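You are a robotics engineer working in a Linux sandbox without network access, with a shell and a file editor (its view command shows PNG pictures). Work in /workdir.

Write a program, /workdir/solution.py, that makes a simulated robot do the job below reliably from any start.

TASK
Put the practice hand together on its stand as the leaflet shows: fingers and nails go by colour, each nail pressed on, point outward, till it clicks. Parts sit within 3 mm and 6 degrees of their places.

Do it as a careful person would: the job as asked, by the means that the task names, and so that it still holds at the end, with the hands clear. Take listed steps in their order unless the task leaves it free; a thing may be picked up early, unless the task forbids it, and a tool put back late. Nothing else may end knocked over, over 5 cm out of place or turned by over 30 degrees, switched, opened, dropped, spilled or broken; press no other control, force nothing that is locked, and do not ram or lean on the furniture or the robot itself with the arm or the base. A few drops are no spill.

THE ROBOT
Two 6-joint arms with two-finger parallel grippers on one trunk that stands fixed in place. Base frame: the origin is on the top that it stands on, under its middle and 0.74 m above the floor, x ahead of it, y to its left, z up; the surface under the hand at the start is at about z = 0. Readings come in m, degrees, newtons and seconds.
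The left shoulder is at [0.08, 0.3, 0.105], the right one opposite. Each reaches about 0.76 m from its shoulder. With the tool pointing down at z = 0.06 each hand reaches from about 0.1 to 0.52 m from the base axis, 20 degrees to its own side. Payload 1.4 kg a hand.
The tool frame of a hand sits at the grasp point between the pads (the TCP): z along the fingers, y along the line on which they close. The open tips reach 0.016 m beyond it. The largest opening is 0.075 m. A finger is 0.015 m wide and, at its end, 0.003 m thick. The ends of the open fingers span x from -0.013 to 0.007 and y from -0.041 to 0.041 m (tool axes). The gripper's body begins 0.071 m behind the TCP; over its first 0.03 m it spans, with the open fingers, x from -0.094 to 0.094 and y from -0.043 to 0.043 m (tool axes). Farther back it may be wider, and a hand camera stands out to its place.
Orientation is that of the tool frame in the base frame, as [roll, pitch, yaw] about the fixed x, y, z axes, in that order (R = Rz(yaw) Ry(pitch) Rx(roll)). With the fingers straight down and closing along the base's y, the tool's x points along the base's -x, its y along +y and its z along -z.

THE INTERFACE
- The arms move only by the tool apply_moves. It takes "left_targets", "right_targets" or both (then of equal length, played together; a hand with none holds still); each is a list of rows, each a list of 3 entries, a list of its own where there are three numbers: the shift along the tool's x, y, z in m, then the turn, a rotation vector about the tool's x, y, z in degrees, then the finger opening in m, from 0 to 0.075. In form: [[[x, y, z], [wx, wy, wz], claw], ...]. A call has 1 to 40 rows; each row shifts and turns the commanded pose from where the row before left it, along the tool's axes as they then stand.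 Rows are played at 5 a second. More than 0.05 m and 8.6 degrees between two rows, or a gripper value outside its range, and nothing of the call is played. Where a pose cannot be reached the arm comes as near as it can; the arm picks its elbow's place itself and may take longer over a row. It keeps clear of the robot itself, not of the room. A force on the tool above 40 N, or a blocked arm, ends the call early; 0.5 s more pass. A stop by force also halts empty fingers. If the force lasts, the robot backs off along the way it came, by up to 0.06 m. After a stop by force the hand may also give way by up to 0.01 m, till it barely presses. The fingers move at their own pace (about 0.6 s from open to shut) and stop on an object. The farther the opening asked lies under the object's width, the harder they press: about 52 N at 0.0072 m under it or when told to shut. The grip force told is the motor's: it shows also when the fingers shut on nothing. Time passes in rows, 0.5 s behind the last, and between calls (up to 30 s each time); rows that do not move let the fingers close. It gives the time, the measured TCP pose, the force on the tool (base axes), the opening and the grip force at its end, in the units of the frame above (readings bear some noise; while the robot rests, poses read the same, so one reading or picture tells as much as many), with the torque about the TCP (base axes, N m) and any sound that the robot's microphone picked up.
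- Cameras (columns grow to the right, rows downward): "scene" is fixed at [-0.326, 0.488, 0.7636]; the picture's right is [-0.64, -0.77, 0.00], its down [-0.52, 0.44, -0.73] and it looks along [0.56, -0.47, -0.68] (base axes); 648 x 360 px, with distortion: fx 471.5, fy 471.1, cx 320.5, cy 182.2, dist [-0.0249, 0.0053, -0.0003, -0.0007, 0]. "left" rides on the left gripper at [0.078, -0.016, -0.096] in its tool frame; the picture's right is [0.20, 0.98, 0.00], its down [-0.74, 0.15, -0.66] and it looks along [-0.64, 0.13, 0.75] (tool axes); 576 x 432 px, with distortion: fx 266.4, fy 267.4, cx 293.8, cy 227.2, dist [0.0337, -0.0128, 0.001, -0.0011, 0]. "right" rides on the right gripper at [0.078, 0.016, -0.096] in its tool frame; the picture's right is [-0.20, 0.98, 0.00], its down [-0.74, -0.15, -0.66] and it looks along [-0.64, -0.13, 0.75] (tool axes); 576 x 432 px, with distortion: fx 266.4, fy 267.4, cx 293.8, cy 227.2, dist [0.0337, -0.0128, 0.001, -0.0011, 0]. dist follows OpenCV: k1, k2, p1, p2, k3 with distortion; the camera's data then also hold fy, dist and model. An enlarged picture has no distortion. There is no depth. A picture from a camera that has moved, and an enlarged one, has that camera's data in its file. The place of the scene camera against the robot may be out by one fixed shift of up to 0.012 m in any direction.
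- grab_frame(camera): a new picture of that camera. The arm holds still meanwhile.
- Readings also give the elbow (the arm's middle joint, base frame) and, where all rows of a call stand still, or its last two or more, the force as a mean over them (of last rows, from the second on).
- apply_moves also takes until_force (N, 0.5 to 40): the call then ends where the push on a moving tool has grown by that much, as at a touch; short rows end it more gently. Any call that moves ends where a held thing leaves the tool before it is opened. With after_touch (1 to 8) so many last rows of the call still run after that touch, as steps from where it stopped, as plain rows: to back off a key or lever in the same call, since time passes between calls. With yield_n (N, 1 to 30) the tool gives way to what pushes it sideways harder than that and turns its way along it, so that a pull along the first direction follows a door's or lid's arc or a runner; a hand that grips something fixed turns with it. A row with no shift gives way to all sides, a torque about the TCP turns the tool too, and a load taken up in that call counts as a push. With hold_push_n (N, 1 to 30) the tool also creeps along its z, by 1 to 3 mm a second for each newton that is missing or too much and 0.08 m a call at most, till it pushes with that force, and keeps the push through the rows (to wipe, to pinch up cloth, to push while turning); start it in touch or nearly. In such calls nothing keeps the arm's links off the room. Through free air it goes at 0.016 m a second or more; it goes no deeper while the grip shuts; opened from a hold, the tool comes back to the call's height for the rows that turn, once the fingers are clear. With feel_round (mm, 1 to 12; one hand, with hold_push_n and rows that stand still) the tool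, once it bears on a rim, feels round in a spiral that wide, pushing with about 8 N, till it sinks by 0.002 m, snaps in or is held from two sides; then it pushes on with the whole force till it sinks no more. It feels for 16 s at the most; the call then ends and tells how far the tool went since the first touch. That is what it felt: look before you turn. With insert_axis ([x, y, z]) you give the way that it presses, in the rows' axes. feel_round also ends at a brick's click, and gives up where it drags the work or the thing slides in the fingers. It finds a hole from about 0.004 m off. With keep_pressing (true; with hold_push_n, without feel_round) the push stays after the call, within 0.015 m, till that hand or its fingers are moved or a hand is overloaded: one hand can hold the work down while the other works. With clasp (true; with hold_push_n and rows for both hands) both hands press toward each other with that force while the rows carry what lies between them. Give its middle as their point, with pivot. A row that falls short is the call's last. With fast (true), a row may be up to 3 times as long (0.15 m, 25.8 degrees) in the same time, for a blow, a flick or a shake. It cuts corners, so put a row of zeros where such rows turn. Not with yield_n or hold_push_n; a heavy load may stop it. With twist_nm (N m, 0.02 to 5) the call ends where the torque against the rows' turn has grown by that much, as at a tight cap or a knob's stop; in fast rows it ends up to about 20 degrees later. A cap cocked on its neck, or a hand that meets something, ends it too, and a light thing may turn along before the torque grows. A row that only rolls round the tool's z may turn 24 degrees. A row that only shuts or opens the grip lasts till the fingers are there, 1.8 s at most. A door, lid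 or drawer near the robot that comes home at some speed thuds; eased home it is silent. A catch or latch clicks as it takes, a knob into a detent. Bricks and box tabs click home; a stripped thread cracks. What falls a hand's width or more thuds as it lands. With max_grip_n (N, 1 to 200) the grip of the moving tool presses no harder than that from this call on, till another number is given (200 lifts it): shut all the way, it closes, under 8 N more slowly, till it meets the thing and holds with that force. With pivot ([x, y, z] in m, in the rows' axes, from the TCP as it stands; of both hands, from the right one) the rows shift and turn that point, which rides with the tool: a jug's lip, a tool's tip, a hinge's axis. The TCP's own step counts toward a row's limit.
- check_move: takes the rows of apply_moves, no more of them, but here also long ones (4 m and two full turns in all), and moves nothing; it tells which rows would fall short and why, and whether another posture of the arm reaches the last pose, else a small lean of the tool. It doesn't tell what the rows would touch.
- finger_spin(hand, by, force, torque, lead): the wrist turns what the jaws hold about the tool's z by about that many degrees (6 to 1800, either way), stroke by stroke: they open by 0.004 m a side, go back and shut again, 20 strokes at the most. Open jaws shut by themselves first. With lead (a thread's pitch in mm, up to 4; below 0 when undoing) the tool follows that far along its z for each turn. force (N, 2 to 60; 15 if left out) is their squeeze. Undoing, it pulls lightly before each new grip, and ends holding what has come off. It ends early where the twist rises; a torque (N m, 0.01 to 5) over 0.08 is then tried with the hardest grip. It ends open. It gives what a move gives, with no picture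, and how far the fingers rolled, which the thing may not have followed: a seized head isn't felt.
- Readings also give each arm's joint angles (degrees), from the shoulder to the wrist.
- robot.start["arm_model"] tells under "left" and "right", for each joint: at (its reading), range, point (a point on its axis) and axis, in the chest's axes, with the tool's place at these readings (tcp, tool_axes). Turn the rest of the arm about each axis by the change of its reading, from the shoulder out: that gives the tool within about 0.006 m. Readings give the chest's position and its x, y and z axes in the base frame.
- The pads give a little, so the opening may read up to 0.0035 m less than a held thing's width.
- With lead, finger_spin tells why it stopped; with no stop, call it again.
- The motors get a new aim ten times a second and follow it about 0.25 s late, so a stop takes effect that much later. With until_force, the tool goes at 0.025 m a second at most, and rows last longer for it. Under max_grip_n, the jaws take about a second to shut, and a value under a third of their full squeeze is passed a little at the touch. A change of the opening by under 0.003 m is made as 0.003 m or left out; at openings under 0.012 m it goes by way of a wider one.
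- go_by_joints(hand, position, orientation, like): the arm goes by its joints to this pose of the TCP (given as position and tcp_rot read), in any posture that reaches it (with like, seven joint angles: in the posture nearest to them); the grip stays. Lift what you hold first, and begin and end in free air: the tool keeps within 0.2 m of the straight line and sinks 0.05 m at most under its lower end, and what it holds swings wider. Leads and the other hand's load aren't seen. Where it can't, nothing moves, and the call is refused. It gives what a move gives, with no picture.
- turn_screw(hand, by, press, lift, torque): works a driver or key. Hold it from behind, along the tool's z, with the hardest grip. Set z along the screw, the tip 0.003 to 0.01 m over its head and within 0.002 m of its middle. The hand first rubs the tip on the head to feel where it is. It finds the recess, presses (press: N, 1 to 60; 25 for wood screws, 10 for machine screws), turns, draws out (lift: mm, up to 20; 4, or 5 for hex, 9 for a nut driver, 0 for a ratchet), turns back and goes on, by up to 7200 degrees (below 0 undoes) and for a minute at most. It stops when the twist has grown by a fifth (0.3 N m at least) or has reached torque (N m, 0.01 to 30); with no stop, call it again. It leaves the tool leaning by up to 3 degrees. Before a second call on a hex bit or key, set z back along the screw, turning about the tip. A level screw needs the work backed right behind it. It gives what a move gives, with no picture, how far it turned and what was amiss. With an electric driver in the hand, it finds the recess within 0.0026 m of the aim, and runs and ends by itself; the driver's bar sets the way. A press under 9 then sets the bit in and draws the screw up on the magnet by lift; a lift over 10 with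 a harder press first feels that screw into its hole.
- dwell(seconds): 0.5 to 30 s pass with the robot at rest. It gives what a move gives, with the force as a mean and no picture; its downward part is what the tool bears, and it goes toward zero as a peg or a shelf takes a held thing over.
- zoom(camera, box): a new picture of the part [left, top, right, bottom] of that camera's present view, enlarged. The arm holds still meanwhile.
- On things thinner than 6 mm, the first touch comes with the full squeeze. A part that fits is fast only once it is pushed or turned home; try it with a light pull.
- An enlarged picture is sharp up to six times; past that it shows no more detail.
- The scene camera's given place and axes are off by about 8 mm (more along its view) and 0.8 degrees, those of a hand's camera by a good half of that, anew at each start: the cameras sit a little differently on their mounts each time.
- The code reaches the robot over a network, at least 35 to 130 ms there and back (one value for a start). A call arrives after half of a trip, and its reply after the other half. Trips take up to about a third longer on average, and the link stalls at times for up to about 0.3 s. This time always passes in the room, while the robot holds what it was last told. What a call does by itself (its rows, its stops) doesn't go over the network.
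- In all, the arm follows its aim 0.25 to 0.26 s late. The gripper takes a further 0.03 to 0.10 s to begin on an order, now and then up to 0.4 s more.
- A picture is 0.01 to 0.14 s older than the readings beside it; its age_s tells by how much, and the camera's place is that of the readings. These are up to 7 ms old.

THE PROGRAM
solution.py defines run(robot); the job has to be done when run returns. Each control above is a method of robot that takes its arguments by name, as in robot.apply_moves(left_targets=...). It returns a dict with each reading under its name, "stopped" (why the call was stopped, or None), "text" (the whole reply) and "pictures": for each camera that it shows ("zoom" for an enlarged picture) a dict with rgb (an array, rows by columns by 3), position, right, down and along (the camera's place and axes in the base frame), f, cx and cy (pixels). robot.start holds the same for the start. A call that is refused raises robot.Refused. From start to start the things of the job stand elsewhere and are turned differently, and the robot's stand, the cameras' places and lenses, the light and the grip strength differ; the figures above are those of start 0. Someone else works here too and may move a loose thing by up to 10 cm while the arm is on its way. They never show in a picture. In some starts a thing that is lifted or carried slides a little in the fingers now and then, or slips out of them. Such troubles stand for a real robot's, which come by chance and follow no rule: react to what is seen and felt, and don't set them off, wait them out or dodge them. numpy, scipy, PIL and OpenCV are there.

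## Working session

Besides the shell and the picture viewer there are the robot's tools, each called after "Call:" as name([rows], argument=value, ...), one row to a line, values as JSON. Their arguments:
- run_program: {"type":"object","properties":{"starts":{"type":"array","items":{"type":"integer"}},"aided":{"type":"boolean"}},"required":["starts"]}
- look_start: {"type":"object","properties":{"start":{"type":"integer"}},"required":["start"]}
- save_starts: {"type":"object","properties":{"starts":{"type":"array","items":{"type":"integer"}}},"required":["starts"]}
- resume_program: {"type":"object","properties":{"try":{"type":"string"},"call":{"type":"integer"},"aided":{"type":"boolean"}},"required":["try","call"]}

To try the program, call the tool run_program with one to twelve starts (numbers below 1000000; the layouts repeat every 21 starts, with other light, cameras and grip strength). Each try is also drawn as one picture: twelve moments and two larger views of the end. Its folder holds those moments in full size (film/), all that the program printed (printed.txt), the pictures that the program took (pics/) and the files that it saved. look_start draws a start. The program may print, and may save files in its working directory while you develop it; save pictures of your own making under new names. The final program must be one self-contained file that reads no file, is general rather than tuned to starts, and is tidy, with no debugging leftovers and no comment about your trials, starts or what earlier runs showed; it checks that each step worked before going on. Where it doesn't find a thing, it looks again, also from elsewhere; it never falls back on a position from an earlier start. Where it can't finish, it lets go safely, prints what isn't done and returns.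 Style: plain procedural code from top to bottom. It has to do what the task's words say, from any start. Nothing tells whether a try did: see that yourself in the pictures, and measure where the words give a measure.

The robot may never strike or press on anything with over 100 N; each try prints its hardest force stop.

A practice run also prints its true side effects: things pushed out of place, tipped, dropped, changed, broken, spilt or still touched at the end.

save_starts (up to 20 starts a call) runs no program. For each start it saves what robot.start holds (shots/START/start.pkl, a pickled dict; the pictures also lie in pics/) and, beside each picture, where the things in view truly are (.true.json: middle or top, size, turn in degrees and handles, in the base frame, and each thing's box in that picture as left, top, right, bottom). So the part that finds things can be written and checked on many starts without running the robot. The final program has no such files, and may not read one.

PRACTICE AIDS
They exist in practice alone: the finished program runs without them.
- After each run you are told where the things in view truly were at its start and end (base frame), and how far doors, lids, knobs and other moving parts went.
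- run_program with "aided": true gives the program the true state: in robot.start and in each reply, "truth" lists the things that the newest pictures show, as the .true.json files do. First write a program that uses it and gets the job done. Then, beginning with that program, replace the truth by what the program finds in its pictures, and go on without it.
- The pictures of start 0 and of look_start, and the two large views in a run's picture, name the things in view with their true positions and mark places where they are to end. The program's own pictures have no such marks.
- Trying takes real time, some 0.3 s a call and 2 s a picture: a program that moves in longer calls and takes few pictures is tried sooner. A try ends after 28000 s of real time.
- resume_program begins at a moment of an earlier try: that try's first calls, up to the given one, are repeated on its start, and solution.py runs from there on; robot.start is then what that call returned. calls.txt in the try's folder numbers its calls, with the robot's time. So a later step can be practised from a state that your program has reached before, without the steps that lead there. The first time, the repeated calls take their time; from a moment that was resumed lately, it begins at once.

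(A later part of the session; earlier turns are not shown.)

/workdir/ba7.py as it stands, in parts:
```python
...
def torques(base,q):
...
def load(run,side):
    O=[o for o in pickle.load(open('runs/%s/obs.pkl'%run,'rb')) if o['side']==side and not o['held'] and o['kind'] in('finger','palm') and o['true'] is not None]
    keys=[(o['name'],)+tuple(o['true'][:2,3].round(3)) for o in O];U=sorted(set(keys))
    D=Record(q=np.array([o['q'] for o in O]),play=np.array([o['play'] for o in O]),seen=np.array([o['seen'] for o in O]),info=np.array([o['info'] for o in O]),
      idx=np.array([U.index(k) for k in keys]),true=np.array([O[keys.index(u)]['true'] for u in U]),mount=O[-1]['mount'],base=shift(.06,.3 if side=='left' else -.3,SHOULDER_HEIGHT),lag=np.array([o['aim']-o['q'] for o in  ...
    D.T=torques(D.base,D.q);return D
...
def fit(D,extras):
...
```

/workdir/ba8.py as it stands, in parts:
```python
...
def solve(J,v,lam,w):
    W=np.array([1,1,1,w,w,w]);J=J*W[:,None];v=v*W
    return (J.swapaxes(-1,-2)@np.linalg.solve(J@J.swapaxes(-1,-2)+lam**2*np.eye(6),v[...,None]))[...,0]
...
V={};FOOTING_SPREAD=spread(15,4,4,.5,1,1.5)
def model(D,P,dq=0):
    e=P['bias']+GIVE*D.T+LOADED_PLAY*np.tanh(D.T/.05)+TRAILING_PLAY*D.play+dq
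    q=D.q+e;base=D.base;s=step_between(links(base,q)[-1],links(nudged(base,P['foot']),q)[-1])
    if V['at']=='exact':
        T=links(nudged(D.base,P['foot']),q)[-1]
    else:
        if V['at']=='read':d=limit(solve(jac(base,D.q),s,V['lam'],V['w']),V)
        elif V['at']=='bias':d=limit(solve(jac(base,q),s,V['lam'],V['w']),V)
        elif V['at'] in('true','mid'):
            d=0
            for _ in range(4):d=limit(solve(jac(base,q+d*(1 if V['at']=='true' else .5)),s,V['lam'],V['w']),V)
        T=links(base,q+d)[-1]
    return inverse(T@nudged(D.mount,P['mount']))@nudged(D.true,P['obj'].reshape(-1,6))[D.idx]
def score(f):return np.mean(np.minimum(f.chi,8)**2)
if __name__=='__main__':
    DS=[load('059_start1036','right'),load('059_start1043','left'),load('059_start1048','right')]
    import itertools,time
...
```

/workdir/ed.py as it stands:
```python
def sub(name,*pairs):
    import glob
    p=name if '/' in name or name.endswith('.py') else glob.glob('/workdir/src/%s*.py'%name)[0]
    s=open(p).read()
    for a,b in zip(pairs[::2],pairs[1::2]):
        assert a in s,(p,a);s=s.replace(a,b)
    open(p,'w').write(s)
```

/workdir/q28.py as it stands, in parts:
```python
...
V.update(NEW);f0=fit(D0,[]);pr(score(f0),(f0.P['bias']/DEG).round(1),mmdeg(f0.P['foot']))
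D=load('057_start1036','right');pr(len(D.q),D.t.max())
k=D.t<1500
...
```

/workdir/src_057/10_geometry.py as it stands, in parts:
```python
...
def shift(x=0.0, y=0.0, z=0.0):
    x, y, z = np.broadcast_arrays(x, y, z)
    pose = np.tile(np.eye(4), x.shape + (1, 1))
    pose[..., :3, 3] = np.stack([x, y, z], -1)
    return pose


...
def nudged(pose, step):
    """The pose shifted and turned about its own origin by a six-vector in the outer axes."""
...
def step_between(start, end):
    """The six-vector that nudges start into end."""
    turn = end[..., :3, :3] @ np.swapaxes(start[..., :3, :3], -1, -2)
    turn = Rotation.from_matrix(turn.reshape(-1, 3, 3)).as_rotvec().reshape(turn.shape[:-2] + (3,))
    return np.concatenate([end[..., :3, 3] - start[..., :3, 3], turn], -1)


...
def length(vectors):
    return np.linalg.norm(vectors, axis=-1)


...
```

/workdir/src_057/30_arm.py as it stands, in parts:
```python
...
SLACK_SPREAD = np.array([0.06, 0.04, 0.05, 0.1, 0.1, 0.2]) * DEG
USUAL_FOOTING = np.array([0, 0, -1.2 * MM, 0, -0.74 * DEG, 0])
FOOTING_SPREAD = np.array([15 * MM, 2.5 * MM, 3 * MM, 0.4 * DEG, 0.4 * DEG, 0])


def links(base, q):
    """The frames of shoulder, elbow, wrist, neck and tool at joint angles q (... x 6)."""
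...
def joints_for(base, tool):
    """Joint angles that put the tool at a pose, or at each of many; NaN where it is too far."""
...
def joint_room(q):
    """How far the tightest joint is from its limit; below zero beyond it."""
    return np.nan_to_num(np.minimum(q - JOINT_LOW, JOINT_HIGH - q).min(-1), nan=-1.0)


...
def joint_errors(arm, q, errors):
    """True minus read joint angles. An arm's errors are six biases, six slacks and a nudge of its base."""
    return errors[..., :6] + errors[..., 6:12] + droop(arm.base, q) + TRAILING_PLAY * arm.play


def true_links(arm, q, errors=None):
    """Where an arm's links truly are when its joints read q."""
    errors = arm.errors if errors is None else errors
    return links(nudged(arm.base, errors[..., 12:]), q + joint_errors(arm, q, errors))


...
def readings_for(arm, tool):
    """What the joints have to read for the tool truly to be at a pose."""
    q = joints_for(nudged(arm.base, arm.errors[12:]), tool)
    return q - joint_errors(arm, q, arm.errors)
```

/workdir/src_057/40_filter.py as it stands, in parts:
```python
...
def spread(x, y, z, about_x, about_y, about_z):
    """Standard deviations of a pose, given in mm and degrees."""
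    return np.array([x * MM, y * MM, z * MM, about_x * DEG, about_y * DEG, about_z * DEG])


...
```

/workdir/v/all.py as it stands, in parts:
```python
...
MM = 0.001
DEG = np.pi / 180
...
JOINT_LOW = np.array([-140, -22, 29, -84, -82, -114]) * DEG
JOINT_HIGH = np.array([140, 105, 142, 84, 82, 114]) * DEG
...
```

```bash
cd /workdir && cp -r src src_059 && cat > e.py <<'EOF'
from ed import sub
sub('30','''USUAL_FOOTING = np.array([0, 0, -1.2 * MM, 0, -0.74 * DEG, 0])
FOOTING_SPREAD = np.array([15 * MM, 2.5 * MM, 3 * MM, 0.4 * DEG, 0.4 * DEG, 0])
''','''USUAL_FOOTING = np.array([0, 0, -1.2 * MM, 0, -0.74 * DEG, 0])
FOOTING_SPREAD = np.array([15 * MM, 2.5 * MM, 3 * MM, 0.4 * DEG, 0.45 * DEG, 0.8 * DEG])
MOST_FOOTING_TURN = 8.2 * DEG
''',
'''def true_links(arm, q, errors=None):
    """Where an arm's links truly are when its joints read q."""
    errors = arm.errors if errors is None else errors
    return links(nudged(arm.base, errors[..., 12:]), q + joint_errors(arm, q, errors))
''','''def footing_turns(arm, q, errors):
    """The joint turns that move the tool as the nudge of the base would. Near full stretch they fall short of it."""
    frames = np.stack(np.broadcast_arrays(arm.base, *links(arm.base, q)[:4]), -3)[..., [0, 1, 2, 3, 4, 4], :3, :]
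    axes = frames.swapaxes(-1, -2)[..., range(6), (Z, Y, Y, Y, Z, X), :] * np.array([1, 1, 1, 1, -1, 1])[:, None]
    screws = np.concatenate([np.cross(frames[..., 3] - arm.base[:3, 3], axes), axes], -1)
    turns = np.linalg.solve(screws.swapaxes(-1, -2), np.broadcast_to(errors[..., 12:], q.shape)[..., None])[..., 0]
    return turns / np.maximum(np.abs(turns).max(-1, keepdims=True) / MOST_FOOTING_TURN, 1)


def true_links(arm, q, errors=None):
    """Where an arm's links truly are when its joints read q."""
    errors = arm.errors if errors is None else errors
    q = q + joint_errors(arm, q, errors)
    return links(arm.base, q + footing_turns(arm, q, errors))
''',
'''    q = joints_for(nudged(arm.base, arm.errors[12:]), tool)
    return q - joint_errors(arm, q, arm.errors)''','''    truly = joints_for(arm.base, tool)
    q, near = truly.copy(), joint_room(truly) > -2.5 * MOST_FOOTING_TURN
    for _ in range(4):
        q[near] = truly[near] - footing_turns(arm, q[near], arm.errors)
    return q - joint_errors(arm, q, arm.errors)''')
EOF
python3 e.py && cat hx.py | head -60 && cat > q29.py <<'EOF'
from hx import *
import builtins,time;pr=builtins.print
arm=Record(base=shift(.06,-.3,.105),errors=np.r_[np.array([1.8,.3,.6,4.2,2.1,-.5])*DEG,np.zeros(6),spread(20,6,-5,.3,-1.3,-1.6)],play=np.zeros(6))
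r=np.random.default_rng(0);q=r.uniform(JOINT_LOW,JOINT_HIGH,(60000,6));t=time.time();T=true_links(arm,q)[-1];pr(time.time()-t)
ok=(T[:,2,3]<.25)&(T[:,2,3]>0)&(T[:,2,2]<-.3)
t=time.time();q2=readings_for(arm,T);pr(time.time()-t)
e=step_between(T,true_links(arm,q2)[-1])[ok];pr(ok.sum(),np.isnan(e).any(1).sum(),np.nanpercentile(length(e[:,:3])*1000,[50,90,99,100]),np.nanpercentile(length(e[:,3:])/DEG,[50,90,99,100]))
pr(readings_for(arm,T[0])/DEG,q[0]/DEG, readings_for(arm,shift(2,0,0)))
bad=np.flatnonzero(ok)[np.argsort(-np.nan_to_num(length(e[:,:3]),nan=1))[:8]];pr((q[bad]/DEG).round(0),(q2[bad]/DEG).round(0))
EOF
python3 q29.py
```

```text
"dev harness: the program's source plus logging"
import glob,os,sys,time,pickle
SRC=os.environ.get('SRC','/workdir/src')
exec(compile(''.join(open(f).read() for f in sorted(glob.glob(SRC+'/*.py'))),'/workdir/v/all.py','exec'),globals())
np.set_printoptions(precision=1,suppress=True,linewidth=200)
H=Record(ratio=0,misses=[],calls=0,n=0,truth={},t=0,log=None,save=True,views=[],quiet=False,force=6,pull=2)
def say(*a):
    if H.log is None:H.log=open('log.txt','w')
    print('[%.0f]'%H.t,*a,file=H.log,flush=True)
def gap_to_shape(b,p):return gap_to_solids(b.shape.solids,p)
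def mmdeg(v):return np.r_[v[:3]/MM,v[3:]/DEG]
class Spy:
    def __init__(s,r):s.r=r;s.start=r.start;s.Refused=r.Refused;s.note(r.start)
    def note(s,r):
        for o in r.get('truth') or []:H.truth[o['name']]=o
        H.t=r.get('t',H.t);return r
    def __getattr__(s,k):
        def f(**kw):
            H.calls+=1;r=s.note(getattr(s.r,k)(**kw))
            if r.get('stopped'):say('STOPPED',r['stopped'])
            for l in r['text'].split('\n'):
                if not l.startswith(('left_','right_','t:','chest','left joints allow','right joints allow')) and k not in('zoom','grab_frame') and l.strip() and l!=r.get('stopped'):say('TEXT',l[:200])
            return r
        return f
def overlay(job,view,body,pose,col=(0,255,255),im=None):
    if im is None:im=np.ascontiguousarray((255*view.image[:,:,::-1]**.75).astype(np.uint8))
    line=outline(job,view,body,pose)
    for u in project(view,carry(pose,line.points)):cv2.circle(im,tuple(int(round(x*8)) for x in u),9,col,-1,cv2.LINE_AA,3)
    return im
_fit=fit_outline
def fit_outline(job,view,body,expected,prior,start=None):
    f=_fit(job,view,body,expected,prior,start)
    if H.quiet:return f
    H.n+=1
    if f:say('fit',H.n,view.camera.name,body.name,'m%.2f n%d s%.1f'%(f.match,f.count,f.surprise),mmdeg(step_between(view.pose@expected,view.pose@f.pose)))
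    else:say('fit',H.n,view.camera.name,body.name,None)
    if H.save:
        im=overlay(job,view,body,expected,(255,0,0))
        if f:overlay(job,view,body,f.pose,im=im)
        cv2.imwrite('f%03d.jpg'%H.n,im)
        if f and H.save==2:pickle.dump(dict(image=(view.image*255+.5).astype(np.uint8),focal=view.focal,centre=view.centre,size=view.size,pose=view.pose,name=body.name,rel=f.pose,match=f.match,held=body.hand is not None),open('f%03d.pkl'%H.n,'wb'))
    return f
def snap(job,camera,points=None,margin=.02):
    v=take_view(job,camera) if points is None else view_of(job,camera,np.array(points),margin);H.n+=1
    cv2.imwrite('f%03d.jpg'%H.n,(255*v.image[:,:,::-1]**.75).astype(np.uint8));say('snap',H.n);return v
def tname(b):return {'stand':'hand stand','holder':'tip holder','palm':'practice palm','leaflet':'leaflet'}.get(b.kind) or b.colour+(' almond nail' if b.kind=='nail' else ' ball thumb' if b.colour=='red' else ' ball finger')
def tpose(b):
    o=H.truth[tname(b)];T=shift(*o['centre'])@spin(Z,o['yaw']*DEG)
    if b.kind=='nail':return T@(spin(X,-o['tilt']*DEG) if o['tilt']<35 else spin(Y,o['tilt']*DEG))
    T=T@shift(z=-o['size'][2]/2)
    if b.kind=='palm':return T@shift(.0072,.0029)
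    if b.kind=='finger':return T@shift(0,-o['size'][1]/2+.0064)
    return T
def tdiff(b):return mmdeg(step_between(tpose(b),place_of(b)))

def jump(job,arm,T):
    q=readings_for(arm,T);assert joint_room(q)>-.05,q/DEG
    return follow(job,arm,sweep(arm,arm.q,q))
def _pack(v,job):
    if isinstance(v,Record):
0.2692749500274658
0.5033097267150879
numpy/linalg/_linalg.py:2431: RuntimeWarning: invalid value encountered in det
  r = _umath_linalg.det(a, signature=signature)
Traceback (most recent call last):
  File "/workdir/q29.py", line 7, in <module>
    e=step_between(T,true_links(arm,q2)[-1])[ok];pr(ok.sum(),np.isnan(e).any(1).sum(),np.nanpercentile(length(e[:,:3])*1000,[50,90,99,100]),np.nanpercentile(length(e[:,3:])/DEG,[50,90,99,100]))
      ~~~~~~~~~~~~^^^^^^^^^^^^^^^^^^^^^^^^^^
  File "/workdir/v/all.py", line 73, in step_between
    turn = Rotation.from_matrix(turn.reshape(-1, 3, 3)).as_rotvec().reshape(turn.shape[:-2] + (3,))
           ~~~~~~~~~~~~~~~~~~~~^^^^^^^^^^^^^^^^^^^^^^^^
  File "scipy/spatial/transform/_rotation.pyx", line 1159, in scipy.spatial.transform._rotation.Rotation.from_matrix
numpy.linalg.LinAlgError: SVD did not converge
```

```bash
cd /workdir && sed -i 's/^e=step_between(T,true_links(arm,q2)\[-1\])\[ok\]/pr(np.isnan(q2[ok]).any(1).sum());e=step_between(T,true_links(arm,np.nan_to_num(q2))[-1])[ok]/' q29.py && python3 q29.py
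```

```text
0.2646646499633789
0.5268368721008301
0
8138 0 [0.1 0.2 0.8 0.9] [0.  0.1 0.2 0.2]
[ 35.9  14.2  31.5 279.2  51.3  95.9] [ 38.3  12.3  33.6 -81.2  51.4  94.1] [ 0.1  nan  nan  nan  nan -0.1]
[[ -11.   33.   81.   63.   11.   88.]
 [-110.   21.   96.   61.   -3.  -27.]
 [  -7.   34.   67.   76.    8.   69.]
 [-104.   21.   90.   66.  -15.  -57.]
 [ -76.   49.   54.   73.   -6.  -21.]
 [ -67.   31.   89.   56.    7.  -22.]
 [  -9.   41.   64.   71.   -7.  -59.]
 [-130.   14.  105.   59.    6.   -6.]] [[ -11.   33.   81.   64.   11.   88.]
 [-110.   21.   96.   61.   -3.  -27.]
 [  -7.   34.   67.   76.    8.   69.]
 [-104.   21.   90.   66.  -14.  -57.]
 [ -76.   49.   54.   73.   -6.  -21.]
 [ -67.   31.   89.   57.    7.  -22.]
 [  -9.   41.   64.   71.   -7.  -59.]
 [-130.   14.  105.   59.    6.   -6.]]
```

```bash
cd /workdir && sed -i 's/    for _ in range(4):\n        q\[near\]/X/' src/30_arm.py && python3 - <<'EOF'
from ed import sub
sub('30','''    for _ in range(4):
        q[near]''','''    for _ in range(7):
        q[near]''')
EOF
python3 q29.py | head -5; cat src/50_seeing.py
```

```text
0.2622647285461426
0.790339469909668
0
8138 0 [0.1 0.2 0.8 0.9] [0.  0.1 0.2 0.2]
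[ 35.9  14.2  31.5 279.2  51.3  95.9] [ 38.3  12.3  33.6 -81.2  51.4  94.1] [ 0.1  nan  nan  nan  nan -0.1]

# ---------------------------------------------------------------- pictures

def picture_pose(picture):
    left, _, right = np.linalg.svd(np.array([picture["right"], picture["down"], picture["along"]]).T)
    return frame(left @ right, picture["position"])


def take_view(job, camera, window=None):
    """An undistorted picture of a window of a camera's view, or of all of it."""
    window = [0, 0, *camera.size] if window is None else window
    reply = listen(job, job.robot.zoom(camera=camera.name, box=[int(round(edge)) for edge in window]))
    picture = reply["pictures"]["zoom"]
    if camera.hand:
        note_joints(job, camera.hand, read_joints(camera.hand, picture_pose(picture) @ inverse(camera.nominal)))
    image = cv2.GaussianBlur(picture["rgb"].astype(np.float32) / 255, (0, 0), 0.7)
    return Record(camera=camera, image=image, focal=picture["f"], centre=np.array([picture["cx"], picture["cy"]]),
                  size=np.array(image.shape[1::-1]), pose=place_of(camera))


def project(lens, points):
    """Pixels of points that are given in the frame of a camera or view."""
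    return points[..., :2] / np.maximum(points[..., 2:], 1e-3) * lens.focal + lens.centre


def pixels_of(view, points):
    return project(view, carry(inverse(view.pose), points))


def within(lens, pixels, border=2):
    return ((pixels > border) & (pixels < lens.size - 1 - border)).all(-1)


def view_of(job, camera, points, margin):
    """A picture enlarged on points in the base frame, with a margin in m round them."""
    seen = carry(inverse(place_of(camera)), points)
    pixels = np.clip(project(camera, seen), 0, camera.size)
    low, high = pixels.min(0), pixels.max(0)
    border = margin * camera.focal / max(seen[:, Z].mean(), 0.05)
    half = camera.size / 2 * np.clip(((high - low + 2 * border) / camera.size).max(), 1 / 6, 1)
    middle = np.clip((low + high) / 2, half, camera.size - half)
    return take_view(job, camera, [*(middle - half), *(middle + half)])


def sample(image, pixels):
    """An image's values at any array of pixel places."""
    flat = pixels.reshape(-1, 2).astype(np.float32)
    padded = np.pad(flat, ((0, -len(flat) % 1024), (0, 0))).reshape(-1, 1024, 2)
    values = cv2.remap(image, padded, None, cv2.INTER_LINEAR, borderMode=cv2.BORDER_REPLICATE)
    return values.reshape((-1,) + image.shape[2:])[:len(flat)].reshape(pixels.shape[:-1] + image.shape[2:])


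def wide_view(job, camera, tiles):
    """All of a camera's view, put together from so many enlarged pictures a side."""
    view = Record(camera=camera, focal=camera.focal * tiles, centre=(camera.centre + 0.5) * tiles - 0.5,
                  size=camera.size.astype(int) * tiles)
    view.image = np.zeros((*view.size[::-1], 3), np.float32)
    for corner in np.stack(combinations(range(tiles), range(tiles)), -1):
        window = np.clip(np.r_[corner - 0.03, corner + 1.03] / tiles, 0, 1) * np.tile(camera.size, 2)
        tile = take_view(job, camera, window)
        scale = view.focal / tile.focal
        cv2.warpAffine(tile.image, np.c_[scale * np.eye(2), view.centre - scale * tile.centre], view.size.tolist(),
                       view.image, cv2.INTER_LINEAR, cv2.BORDER_TRANSPARENT)
    view.pose = place_of(camera)
    return view


def solids_of(body):
    return jaw_solids(body.hand.opening) if body.kind == "jaws" else body.shape.solids


def in_sight(job, eye, points, ignored=(), margin=0.4 * MM):
    """Whether no known thing lies between an eye and each point, all in the base frame."""
    clear = np.ones(len(points), bool)
    for body in job.bodies:
        if body.kind == "camera" or body.pose is None or any(body is other for other in ignored):
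            continue
        back = inverse(place_of(body))
        local_eye, local = carry(back, [eye])[0], carry(back, points)
        short = local + unit(local_eye - local) * (1.2 * MM + 3 * margin)
        for faces in solids_of(body):
            clear &= ~hides(faces, local_eye, short, margin)
    return clear


# ---------------------------------------------------------------- fitting shapes to pictures

def hull_outline(view, pose, part):
    """Evenly spaced points round a mark's outline, in the body's frame, and their outward normals."""
    pixels = project(view, carry(pose, part.corners))
    order = cv2.convexHull(pixels.astype(np.float32), returnPoints=False)[:, 0]
    following = np.roll(order, -1)
    sides = pixels[following] - pixels[order]
    ends = np.cumsum(length(sides))
    places = (np.arange(part.count) + 0.5) / part.count * ends[-1]
    side = np.searchsorted(ends, places)
    share = 1 - (ends[side] - places) / np.maximum(length(sides[side]), 1e-9)
    depths = carry(pose, part.corners)[:, Z]
    near, far = depths[order[side]], depths[following[side]]
    share = (share * near / (share * near + (1 - share) * far))[:, None]
    points = part.corners[order[side]] * (1 - share) + part.corners[following[side]] * share
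    kept = part.keep(points) if part.keep else np.ones(len(points), bool)
    return points[kept], unit(sides[side][kept, ::-1] * (1, -1))


def jaw_outline(view, pose, arm):
    counts = (5, 4, 4, 8, 2, 4, 7, 7)
    points, ahead = [], []
    for side in (-1, 1):
        corners = JAW_OUTLINE * MM * (1, side, 1) + (0, side * arm.opening / 2, 0)
        face_shows = arm.opening > 0.03 and arm.opening / 2 - side * arm.camera.nominal[Y, 3] > 0.012
        for start, end, count in zip(corners, corners[1:], counts if face_shows else counts[:5]):
            points += [start + (end - start) * (k + 0.5) / count for k in range(count)]
            ahead += [unit(end - start) * 0.1 * MM] * count
    points = np.array(points)
    along = unit(project(view, carry(pose, points + ahead)) - project(view, carry(pose, points)))
    return points, along[:, ::-1] * (1, -1)


def outline(job, view, body, pose):
    """The points of a body's marks that should show in a view, with normal, tone and noise of each."""
    if body.kind == "jaws":
        points, normals = jaw_outline(view, pose, body.hand)
        tones, noise = np.zeros((len(points), 3)), np.full(len(points), 0.15 * MM)
        shows = np.ones(len(points), bool)
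    else:
        parts = [hull_outline(view, pose, part) for part in body.shape.marks]
        counts = [len(part[0]) for part in parts]
        points, normals = (np.vstack(column) for column in zip(*parts))
        tones = np.repeat([part.tone for part in body.shape.marks], counts, 0)
        noise = np.repeat([part.noise for part in body.shape.marks], counts)
        eye = inverse(pose)[:3, 3]
        shows = in_sight(job, view.pose[:3, 3], carry(view.pose @ pose, points), [body])
        for faces in body.shape.solids:
            shows &= ~hides(faces, eye, points + unit(eye - points) * MM, -0.5 * MM)
    seen = carry(pose, points)
    shows &= within(view, project(view, seen), 4) & (seen[:, Z] > 0.03)
    return Record(points=points[shows], normals=normals[shows], tones=tones[shows], noise=noise[shows])


def find_edges(view, pixels, line, reach):
    """For each outline point, how far along its normal the best fitting edge lies, and its strength."""
    stride = max(0.5, reach.max() / 24)
    offsets = np.arange(-reach.max() - 2 * stride, reach.max() + 2.5 * stride, stride)
    across = pixels[:, None] + offsets[:, None] * line.normals[:, None]
    along = line.normals[:, None, ::-1] * (1, -1)
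    profiles = sum(sample(view.image, across + side * along) for side in (-1.5, 0, 1.5)) / 3
    inner, outer, offsets = profiles[:, :-4], profiles[:, 4:], offsets[2:-2]
    ratio = np.log((inner + 0.04) / (outer + 0.04))
    match = (unit(ratio) * line.tones[:, None]).sum(-1)
    match = np.where(line.tones.any(-1)[:, None], np.clip(3 * match - 0.2, 0, 1), 1)
    strength = length(np.sqrt(inner + 0.02) - np.sqrt(outer + 0.02)) * match
    favoured = strength * np.exp(-0.7 * (offsets / reach[:, None]) ** 2) * (np.abs(offsets) <= reach[:, None])
    best = np.clip(favoured.argmax(1), 1, len(offsets) - 2)
    before, peak, after = (strength[np.arange(len(best)), best + k] for k in (-1, 0, 1))
    fine = np.clip((before - after) / np.minimum(2 * (before - 2 * peak + after), -1e-6), -1, 1)
    return offsets[best] + stride * fine, peak


def pixel_slopes(view, pose, points):
    """Pixels of a body's points and their slopes by a nudge of its pose (points x 2 x 6)."""
    pixels = project(view, carry(nudged(pose, np.vstack([np.zeros(6), 1e-6 * np.eye(6)])), points))
    return pixels[0], np.moveaxis(pixels[1:] - pixels[0], 0, -1) / 1e-6


def best_offset(view, pixels, line, radius):
    """The shift in the picture, up to a radius, that lays an outline best on edges."""
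    stride = max(1.0, radius / 14)
    shifts = np.stack(combinations(*[np.arange(-radius, radius + stride, stride)] * 2), -1)
    image = np.log(cv2.GaussianBlur(view.image, (0, 0), stride) + 0.04)
    places, out = pixels + shifts[:, None], (1 + stride) * line.normals
    ratio = sample(image, places - out) - sample(image, places + out)
    steps = np.where(line.tones.any(-1), (ratio * line.tones).sum(-1), length(ratio))
    score = np.clip(steps, -0.1, 0.4).mean(1) * np.exp(-0.15 * (length(shifts) / radius) ** 2)
    return shifts[score.argmax()]


def fit_outline(job, view, body, expected, prior, start=None):
    """Fit a body's pose before the camera to the edges in a view, within what was expected."""
    pose, pull = expected if start is None else start, np.linalg.inv(prior)
    line = outline(job, view, body, pose)
    if len(line.points) < 12:
        return None
    if start is None:
        pixels, slopes = pixel_slopes(view, pose, line.points)
        middle = slopes.mean(0)
        scatter = middle @ prior @ middle.T
        offset = best_offset(view, pixels, line, np.clip(3.5 * np.sqrt(np.linalg.eigvalsh(scatter)[-1]), 4, 90))
        pose = nudged(pose, prior @ middle.T @ np.linalg.solve(scatter + np.eye(2), offset))
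    for reach in (2.5, 1.6, 1.0, 0.7, 0.5, 0.5):
        line = outline(job, view, body, pose)
        if len(line.points) < 12:
            return None
        scale = view.focal / carry(pose, line.points)[:, Z]
        noise = np.hypot(line.noise * scale, 0.4)
        pixels = project(view, carry(pose, line.points))
        offsets, strength = find_edges(view, pixels, line, np.maximum(reach * MM * scale, 3 * noise))
        targets = pixels + offsets[:, None] * line.normals
        trust = np.clip((strength - 0.015) / 0.05, 0, 1)
        for _ in range(3):
            pixels, slopes = pixel_slopes(view, pose, line.points)
            slopes = (slopes * line.normals[..., None]).sum(1)
            misses = ((targets - pixels) * line.normals).sum(1)
            weights = trust / (1 + (misses / (noise * 4 * reach)) ** 2) ** 2 / noise ** 2 / 4
            # A blurred edge may lie a little inside or outside the true one, all round alike.
            shared = weights @ slopes / (weights.sum() + (body.kind == "jaws") * 1e9 + 1 / 0.5 ** 2)
            information = (slopes - shared).T @ (weights[:, None] * slopes)
            urge = (slopes - shared).T @ (weights * misses)
            pose = nudged(pose, np.linalg.solve(information + pull, urge - pull @ step_between(expected, pose)))
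    away = step_between(expected, pose)
    information = information + 1e-4 * pull
    agree = (trust > 0.25) & (np.abs(misses) < 2.5 * noise)
    return Record(pose=pose, information=information, seen=nudged(pose, np.linalg.solve(information, pull @ away)),
                  surprise=np.sqrt(away @ pull @ away), match=agree.mean(), count=agree.sum(), middle=carry(pose, line.points).mean(0),
                  quality=np.mean(trust * np.exp(-0.5 * (misses / noise) ** 2)))


def tempered(fit):
    """A fit's information, with the errors that no number of edge points averages out."""
    sight = unit(fit.middle)
    errors = np.diag(spread(0.1, 0.1, 0.1, 0.25, 0.25, 0.25))
    errors[:, :3] += np.cross(errors[:, 3:], fit.pose[:3, 3] - fit.middle)
    errors = np.vstack([errors, np.r_[0.006 * length(fit.middle) * sight, 0, 0, 0]])
    return np.linalg.solve(np.eye(6) + fit.information @ errors.T @ errors, fit.information)


def observe(job, view, body, least_match=0.55):
    """Look for a body in a view where it is expected; if it is there, learn from it."""
    view.pose = place_of(view.camera)
    expected, _, prior = sighting(job, view.camera, body)
    fit = fit_outline(job, view, body, expected, prior)
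    if fit is None or fit.match < least_match or fit.surprise > 10 * fit.match:
        return False
    if fit.surprise > 4:
        loosen(job, body, (fit.surprise - 4) * (spread(1, 1, 1, 1, 1, 1) if body.hand else spread(1.5, 1.5, 0, 0, 0, 0.7)))
    learn(job, view.camera, body, fit.seen, tempered(fit))
    view.pose = place_of(view.camera)
    return True


def corners_of(body):
    return carry(place_of(body), body.shape.corners)


def doubt_of(job, camera, body):
    """How far off a body may be from where a camera expects it, in m."""
    return np.sqrt(np.trace(sighting(job, camera, body)[2][:2, :2]))


def marks_in_view(job, camera, body):
    view = Record(**{**vars(camera), "pose": place_of(camera)})
    return outline(job, view, body, inverse(view.pose) @ place_of(body))


def look_at(job, camera, body, **limits):
    """Take a picture of those marks of a body that should show, and learn from it if they do."""
    marks = marks_in_view(job, camera, body).points
    points = carry(place_of(body), marks) if len(marks) >= 12 else corners_of(body)
    return observe(job, view_of(job, camera, points, 5 * MM + 3 * doubt_of(job, camera, body)), body, **limits)


def calibrate_camera(job, arm):
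    """Find where a hand's camera sits, from how its own jaws look at three openings."""
    window = np.array([0.26, 0.28, 0.76, 0.78]) * np.tile(arm.camera.size, 2)
    for opening in (0.02, 0.045, WIDE_OPEN):
        set_opening(job, arm, opening)
        view = take_view(job, arm.camera, window)
        expected, _, prior = sighting(job, arm.camera, arm.jaws)
        line = outline(job, view, arm.jaws, expected)
        span = np.linspace(-1, 1, 25) * np.clip(3 * np.sqrt(np.trace(prior[:3, :3]) / 3), 1.5 * MM, 16 * MM)
        trials = shift(*combinations(span, span, span)) @ expected
        image = cv2.GaussianBlur(np.sqrt(view.image.mean(2)), (0, 0), 2.5)
        pixels = project(view, carry(trials, line.points))
        steps = np.abs(sample(image, pixels + 4 * line.normals) - sample(image, pixels - 4 * line.normals))
        fit = fit_outline(job, view, arm.jaws, expected, prior, trials[np.minimum(steps, 0.15).sum(1).argmax()])
        if fit and fit.match > 0.6 and fit.surprise < 6:
            learn(job, arm.camera, arm.jaws, fit.seen, fit.information)
```

```bash
cd /workdir && cat src/75_finding.py
```

```text
# ---------------------------------------------------------------- finding things

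NAIL_AT_REST = shift(z=5.9 * MM) @ spin(X, -24 * DEG)
NAIL_AREA = 350 * MM ** 2
VIEW_NOISE = np.diag(spread(0.7, 0.7, 0.7, 0.4, 0.4, 0.4) ** 2)


def rolled(body, rolls):
    """Poses in which a part touches a level top while it is rolled about its length by some degrees."""
    poses = spin(Y, np.array(rolls) * DEG)
    return raised(poses, -carry(poses, body.shape.corners)[..., Z].min(-1))


def rests_of(body):
    """The ways in which a thing can lie on a level top, the usual one first."""
    if body.kind == "nail":
        return [NAIL_AT_REST, *rolled(body, (0, -42, 42, -170, 170))]
    return [np.eye(4), *rolled(body, (-90, 90, -131, 131, 180) if body.kind == "finger" else ())]


def floors_under(job, point):
    """The heights of the level tops that a part round a point may lie on."""
    floors = [0.0]
    for body, height in ((job.stand, PLATE_TOP), (job.holder, HOLDER_TOP)):
        if body.pose is not None:
            outside = (np.abs(carry(inverse(body.pose), [point])[0]) - body.shape.corners.max(0))[:2].max()
            floors = floors * bool(outside > -0.015) + [height * MM] * bool(outside < 0.015)
    return floors


def resting_poses(job, body, point, turn):
    """The poses in which a thing can lie over a point with its y axis turned by an angle."""
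    floors = floors_under(job, point) if body.parent else [0.0]
    rests = [raised(rest, floor) for floor in floors for rest in rests_of(body)]
    if body.kind == "nail" and HOLDER_TOP * MM in floors:
        rests.append(shift(z=POST_TOP * MM))
    return shift(*point[:2]) @ spin(Z, turn) @ np.array(rests)


def settle(job, body):
    """Take in that a thing which was seen in its seat, or lying as usual on a top, is borne by it."""
    if body.seated:
        learn(job, body.parent, body, body.seat, HANDLING[body.kind].fit)
        return
    rests = resting_poses(job, body, body.pose[:3, 3], heading(body.pose))
    misses = length((step_between(body.pose, rests) / spread(1, 1, 4, *[13 if body.kind == "nail" else 4] * 2, 1))[:, 2:5])
    rest = rests[misses.argmin()]
    if misses.min() < 1:
        tilt = 5 if body.kind == "nail" or rest[Z, Z] < 0.9 else 0.2
        learn(job, job.trunk, body, rest, certainty(np.inf, np.inf, 0.2 + tilt / 10, tilt, tilt, np.inf))


def guesses_at(job, view, body, pose):
    """The ways in which a thing can lie so as to show where it was spotted."""
    turns = heading(pose) + np.pi * np.arange(2 if body.kind in ("stand", "holder", "nail") else 1)
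    if body is job.stand and job.palm.seated:
        turns = turns[np.cos(turns - heading(body.pose)) > 0]
    poses = np.vstack([resting_poses(job, body, pose[:3, 3], turn) for turn in turns])
    middle, *others = carry(np.vstack([[pose], poses]), body.shape.probes[0].points).mean(1)
    sight = middle - view.pose[:3, 3]
    poses[:, :3, 3] += middle - others + np.outer((others - middle)[:, Z] / min(sight[Z], -0.03), sight)
    return list(poses)


def fit_views(job, views, body, pose, spreads):
    """Fit a guess at a body's pose to one view after another. Its score is the mean quality of the fits."""
    covariance, score, fit = np.diag(spreads ** 2), 0.0, None
    for view in views:
        axes = block_diag(*[view.pose[:3, :3]] * 2)
        fit = fit_outline(job, view, body, inverse(view.pose) @ pose, axes.T @ covariance @ axes + VIEW_NOISE)
        if fit:
            information = tempered(fit)
            information = axes @ np.linalg.solve(np.eye(6) + information @ VIEW_NOISE, information) @ axes.T
            gain = covariance @ np.linalg.solve(np.eye(6) + information @ covariance, information)
            pose = nudged(pose, gain @ step_between(pose, view.pose @ fit.seen))
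            covariance = covariance - gain @ covariance
            score += (fit.quality - 0.005 * fit.surprise ** 2) / len(views)
    sound = bool(fit) and fit.match > 0.55 and fit.count > 0.2 * sum(part.count for part in body.shape.marks)
    return Record(pose=pose, score=score, fit=fit, sound=sound)


def best_of(guesses):
    """The best guess, with its lead over those that are turned much otherwise."""
    best = max(guesses, key=lambda guess: guess.score)
    rivals = [guess.score for guess in guesses if length(step_between(best.pose, guess.pose)[3:]) > 25 * DEG]
    best.lead = best.score - max(rivals, default=0)
    return best


def evidence_in(job, view, body, middle):
    """A smaller copy of a view that tells for each pixel what it counts for a nail's shell, or its tab, to lie there."""
    small = Record(pose=view.pose, focal=view.focal / 3, centre=(view.centre - 1) / 3, size=view.size // 3)
    colour, table = (cv2.resize(view.signs[sort], small.size.tolist(), interpolation=cv2.INTER_AREA)
                     for sort in (body.colour, "table"))
    eye, rays = view.pose[:3, 3], rays_of(small, np.moveaxis(np.indices(small.size), 0, -1).swapaxes(0, 1))
    shows = in_sight(job, eye, eye + length(middle - eye) * rays.reshape(-1, 3), [body] + [arm.jaws for arm in job.arms])
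    share = (shows.reshape(colour.shape) | (colour > 0)) * (length(middle - eye) / small.focal) ** 2 / NAIL_AREA
    small.worths = np.array([np.maximum(colour, 0.5 * colour), -0.7 * (colour + np.maximum(table, 0))]) * share
    return small


def coverage(evidence, body, poses):
    """How well a nail's shell and tab, drawn at each of some poses, cover what the views show of them."""
    scores = np.zeros(len(poses))
    for small in evidence:
        before_camera = inverse(small.pose) @ poses
        outlines = [(16 * project(small, carry(before_camera, part))).astype(np.int32) for part in body.shape.parts]
        for k, pose in enumerate(before_camera):
            canvas = np.full(small.worths.shape[1:], 2, np.uint8)
            for part in (0, 1) if pose[:3, Z] @ pose[:3, 3] > 0 else (1, 0):
                cv2.fillConvexPoly(canvas, cv2.convexHull(outlines[part][k]), part, cv2.LINE_8, 4)
            scores[k] += small.worths[0][canvas == 0].sum() + small.worths[1][canvas == 1].sum()
    return scores / len(evidence)


def ray_to_nail(view, body):
    """The direction in which a view shows the middle of a nail's patch of colour."""
    pixels = np.argwhere(view.signs[body.colour] > 0.5)[:, ::-1]
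    sight = view.spotted[:3, 3] - view.pose[:3, 3]
    pixels = pixels[length(np.cross(rays_of(view, pixels), sight)) < 0.022]
    return rays_of(view, np.array(cv2.minAreaRect(pixels.astype(np.float32))[0]))


def fit_nail(job, views, body):
    """A nail may lie anyhow, so try it in all attitudes where the views' lines of sight to it cross."""
    across = np.array([np.eye(3) - np.outer(ray, ray) for ray in (ray_to_nail(view, body) for view in views)])
    middle = np.linalg.lstsq(np.vstack(across), np.hstack([each @ view.pose[:3, 3] for each, view in zip(across, views)]), None)[0]
    evidence = [evidence_in(job, view, body, middle) for view in views]
    turns, pitches, rolls = combinations(np.arange(0, 360, 30), (-24, 0, 24), np.arange(0, 360, 45))
    poses = shift(*middle) @ spin(Z, turns * DEG) @ spin(X, pitches * DEG) @ spin(Y, rolls * DEG) @ shift(z=-3 * MM)
    poses = poses[np.argsort(-coverage(evidence, body, poses))[:24]]
    for share in np.geomspace(1, 0.3, 6):
        steps = job.random.normal(0, share, (len(poses), 8, 6)) * spread(1.5, 1.5, 1.5, 8, 8, 6) * (np.arange(8) > 0)[:, None]
        trials = nudged(poses[:, None], steps)
        scores = coverage(evidence, body, trials.reshape(-1, 4, 4)).reshape(len(poses), -1)
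        poses = trials[np.arange(len(poses)), scores.argmax(1)]
    guesses, spreads = [], spread(2, 2, 2, 9, 9, 8)
    for pose in poses[np.argsort(-scores.max(1))[:8]]:
        guess = fit_views(job, views, body, fit_views(job, views, body, pose, spreads).pose, spreads)
        guess.score += 2 * coverage(evidence, body, guess.pose[None])[0]
        guesses.append(guess)
    return best_of(guesses)


def adopt(job, view, body, guess, spreads):
    """Take a fitted guess for a thing's pose. What sits on the thing is taken to have gone along with it."""
    assume(job, body, guess.pose, spreads)
    if body.parent is None:
        body.pose = resting_poses(job, body, guess.pose[:3, 3], heading(guess.pose))[0]
    learn(job, view.camera, body, guess.fit.seen, tempered(guess.fit))
    view.pose = place_of(view.camera)
    for part in family_of(job, body)[1:]:
        if length(offset_of(part)[:3]) > 4 * MM:
            rebase(job, part, lambda changes: place_of(part.parent, changes) @ part.seat, spread(1, 1, 0.3, 1, 1, 3))
            part.seen = False


def glimpse(job, view, signs, body):
    """Look all over a wide view for a thing, and note where it lies if it shows better than it did before."""
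    pose, score = spot(job, view, signs, body)
    if score > max(0.7 if body.kind == "nail" else 0.3, body.likeness - 0.1):
        spreads = spread(3, 3, 0.5, 1, 1, 4) * (1 + 5 * radius_of(body))
        guess = best_of([fit_views(job, [view], body, start, spreads) for start in guesses_at(job, view, body, pose) if start[Z, Z] > 0.9])
        say('glimpse', body.name, '%.2f' % score, guess.sound, guess.fit and '%.2f %d' % (guess.fit.match, guess.fit.count), euler(guess.pose))
        if guess.sound or guess.fit and (body.kind == "nail" or body.parent and score > 0.6):
            adopt(job, view, body, guess, spread(50, 50, 3, 3, 3, 10) if body.parent else spread(50, 50, 0.3, 0.3, 0.3, 10))
            body.likeness = score
            if guess.sound and body.kind != "nail":
                map_free_space(job, body)
    if score > 0.4 and body.parent:
        rub_out(view, signs, body, pose)


def survey(job, view):
    """Learn from the things that a wide view shows where they were expected, and look all over it for the others."""
    signs = signs_in(job, view)
    map_table(job, view, signs)
    for body in job.things:
        if body.hand:
            continue
        sure = body.seen or body.likeness and body.kind != "nail"
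        if not (sure and observe(job, view, body)):
            if body.pose is not None and likeness(view, signs, body.shape.probes[:1], body.pose) < -0.5:
                body.seen, body.likeness = False, 0.0
            if not body.seen and (not body.seated or body is job.palm):
                glimpse(job, view, signs, body)
        if body.pose is not None:
            rub_out(view, signs, body, body.pose)


def go_to_look(job, points, distance, used, steepness):
    """Bring a hand's camera to look at points from a new side; None if neither can. A hand with a load is preferred."""
    def cost(arm):
        away = length(points.mean(0) - arm.foot)
        return abs(away - 0.35) + 0.2 * tool_pose(arm)[Z, 3] - (arm.load is not None)

    for farther in (1, 1.8):
        for arm in sorted(job.arms, key=cost):
            park(job, other_arm(job, arm))
            direction = take_vantage(job, arm, points, farther * distance, used, steepness)
            if direction is not None:
                used.append(direction)
                return arm.camera
    return None


def sight_of(job, camera, body, pose, margin):
    """An enlarged view of where a thing is thought to be, with its signs and with where the thing was spotted in it."""
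    view = view_of(job, camera, carry(pose, body.shape.corners), margin)
    view.signs = signs_in(job, view)
    for other in job.things:
        if other is not body and other.pose is not None:
            rub_out(view, view.signs, other, place_of(other))
    view.spotted, score = spot(job, view, view.signs, body, 6 * (body.kind == "palm"))
    view.shows = score > 0.4
    return view


def shows_all(view, points):
    return within(view, pixels_of(view, points)).all()


def brightness_at(view, points):
    return np.median(sample(view.image, pixels_of(view, points)).mean(-1), -1)


def pins_show(view, pose):
    """Whether the heads of both pins show where a pose of the stand has them. Only they tell which way it faces."""
    rings = np.array([[ring(PIN_MIDDLE[X], PIN_MIDDLE[Y] + at, PIN_TOP, radius) for at in HOLES] for radius in (1.5, 9)])
    heads, around = brightness_at(view, carry(pose, rings * MM))
    return shows_all(view, carry(pose, rings * MM)) and (heads > 1.15 * around).all()


def slot_shows(job, view, body, pose):
    """Whether a finger's slot is darker than the bed round it where a pose has them, unless something hides it."""
    slot = body.shape.marks[-1]
    middle = slot.corners.mean(0)
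    inside, bed = carry(pose, middle + (slot.corners - middle) * np.array([[(0.3, 0.6, 1)], [(2.4, 0.6, 1)]]))
    if slot.sort != "dark" or not (shows_all(view, bed) and in_sight(job, view.pose[:3, 3], inside, [body]).all()):
        return True
    H.ratio = brightness_at(view, inside) / brightness_at(view, bed)
    return brightness_at(view, inside) < 0.75 * brightness_at(view, bed)


def credible(job, view, body, pose):
    """Whether more than its outline speaks for a pose: pins and slots have to show, and a seated finger is upright."""
    if body is job.stand:
        return job.palm.seated or pins_show(view, pose)
    if body.kind == "finger" and pose[Z, Z] > 0.8:
        return slot_shows(job, view, body, pose)
    if body.kind == "finger" and job.palm.pose is not None:
        return length((carry(pose, [(0, 0, 8 * MM)])[0] - seat_of(body)[:3, 3])[:2]) > 0.015
    return True


def examine(job, body):
    """Go near where a thing is thought to be, and look at it from new sides until it is clear how it lies."""
    is_nail, pose, used, views, poses = body.kind == "nail", body.pose, [], [], [body.pose]
    if body.parent and body.parent.pose is not None and length(offset_of(body)[:3]) < 0.03:
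        poses.append(seat_of(body))
    for left in (3, 2, 1, 0):
        camera = go_to_look(job, carry(pose, body.shape.corners), 0.17 + radius_of(body), used, (45 if is_nail else 55) * DEG)
        if camera is None:
            return False
        doubt = 0 if views else doubt_of(job, camera, body)
        view = sight_of(job, camera, body, pose, 0.02 + 2 * doubt)
        if view.shows and (doubt > radius_of(body) / 3 or not shows_all(view, carry(view.spotted, body.shape.corners))):
            view = sight_of(job, camera, body, view.spotted, 0.02)
        if not view.shows and (is_nail or not body.seated):
            if left < 3 and not views:
                return False
            continue
        views.append(view)
        if is_nail and len(views) == 1:
            pose = view.spotted
            continue
        if is_nail:
            guess = fit_nail(job, views, body)
            clear = guess.sound and guess.score > 1.1 and guess.lead > 0.06 * left
        else:
            poses += guesses_at(job, view, body, view.spotted) + [view.spotted] if view.shows else []
            spreads = spread(2, 2, 2, 7, 7, 6) if body.parent else spread(2, 2, 0.2, 0.5, 0.5, 3)
            guesses = [fit_views(job, views[-2:], body, start, spreads) for start in poses[:2] + poses[:1:-1][:14]]
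            for each in guesses:
                each.score -= 0.1 * (each.pose[Z, Z] < 0.8)
            told = [each for each in guesses if credible(job, view, body, each.pose)]
            guess = best_of(told or guesses)
            whole = body.kind != "finger" or shows_all(view, carry(guess.pose, body.shape.corners))
            clear = guess.sound and (len(views) > 1 or guess.fit.match > 0.75) and (bool(told) and whole or left == 0)
        say('examine', body.name, clear, '%.2f lead %.2f' % (guess.score, guess.lead), euler(guess.pose), tr(body))
        show(job, view, body, guess)
        say('slot', credible(job, view, body, guess.pose), '%.2f' % H.ratio, len(told), len(guesses)) if body.kind == 'finger' else None
        pose = guess.pose
        if clear:
            adopt(job, view, body, guess, spread(4, 4, 3, 3, 3, 4) if body.parent else spread(10, 10, 0.3, 0.3, 0.3, 5))
            body.seen, body.likeness, body.seated = True, 1.0, in_seat(body)
            look_round(job, camera, body)
            settle(job, body)
            map_free_space(job, body)
            return True
    return False


def look_round(job, camera, body):
    """Look also at the things that lie close enough to a loose part to be in the jaws' way."""
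    for other in job.things if body.parent and not body.seated else ():
        if other is not body and other.pose is not None and not other.hand:
            if gap_to_solids(other.shape.solids, carry(inverse(other.pose), corners_of(body))).min() < 0.02:
                look_at(job, camera, other)


def search(job, last_place):
    """Survey one wide view after another: round the last known place, from the scene camera, and from all over."""
    places, used = map_points(0.05).reshape(-1, 3), []
    reach = np.min([length(places - arm.foot) for arm in job.arms], 0)
    places = places[(reach < 0.65) & (reach > 0.12) & (places[:, X] > 0.05)]
    promise = np.exp(-length(places - (places.mean(0) if last_place is None else last_place)) / 0.25)
    for turn in range(10):
        if turn % 5 == (last_place is not None):
            for arm in job.arms:
                park(job, arm)
            survey(job, wide_view(job, job.scene, 3))
        else:
            target = places[(promise * (job.table[cells_of(places, FINE)] + 0.1)).argmax()]
            promise *= 1 - 0.9 * np.exp(-(length(places - target) / 0.2) ** 2)
            camera = go_to_look(job, target[None], 0.33 if job.known[cells_of(target, FINE)] else 0.5, used, 65 * DEG)
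            if camera is None:
                continue
            survey(job, wide_view(job, camera, 2))
        yield


def find(job, body):
    """See a thing from near, searching for it if it is not where it was.

    It may have been moved with what it sat on, and a finger may have come along with the nail in a hand.
    """
    seated = body.seated
    if body.likeness and examine(job, body) and body.seated >= seated:
        return
    if seated:
        body.seated, body.parent.seen = True, False
        find(job, body.parent)
        if examine(job, body):
            return
    for arm in job.arms if body.kind == "finger" else ():
        clear_away(job, arm)
    body.likeness, body.seated = 0.0, False
    for _ in search(job, None if body.pose is None else body.pose[:3, 3]):
        if body.likeness and examine(job, body):
            return
        body.likeness = 0.0
    raise Setback(f"the {body.name} is nowhere to be seen")
```

```bash
cd /workdir && cat > q30.py <<'EOF'
src=open('ba8.py').read().split("if __name__=='__main__':\n    DS")[0].replace("    e=P['bias']+GIVE*D.T","    D.T=torques(D.base,D.q+V['b']*P['bias']);e=P['bias']+GIVE*D.T")
exec(src)
FOOTING_SPREAD=spread(15,3,3,.4,.8,.9)
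DS=[load('059_start1036','right'),load('059_start1043','left'),load('059_start1048','right'),load('057_start1030','left'),load('057_start1049','right'),load('057_start1043','left'),load('057_start1036','left')]
for b in(0,1):
    V.update(at='bias',lim='max',c=8.2,p=1,lam=1e-4,w=.3,b=b);pr(b,*['%.2f'%score(fit(D,[])) for D in DS],flush=True)
EOF
timeout 500 python3 q30.py
```

```text
0 3.89 1.35 4.43 2.83 1.78 2.50 3.55
1 3.84 1.28 4.41 2.77 1.68 2.43 3.49
```

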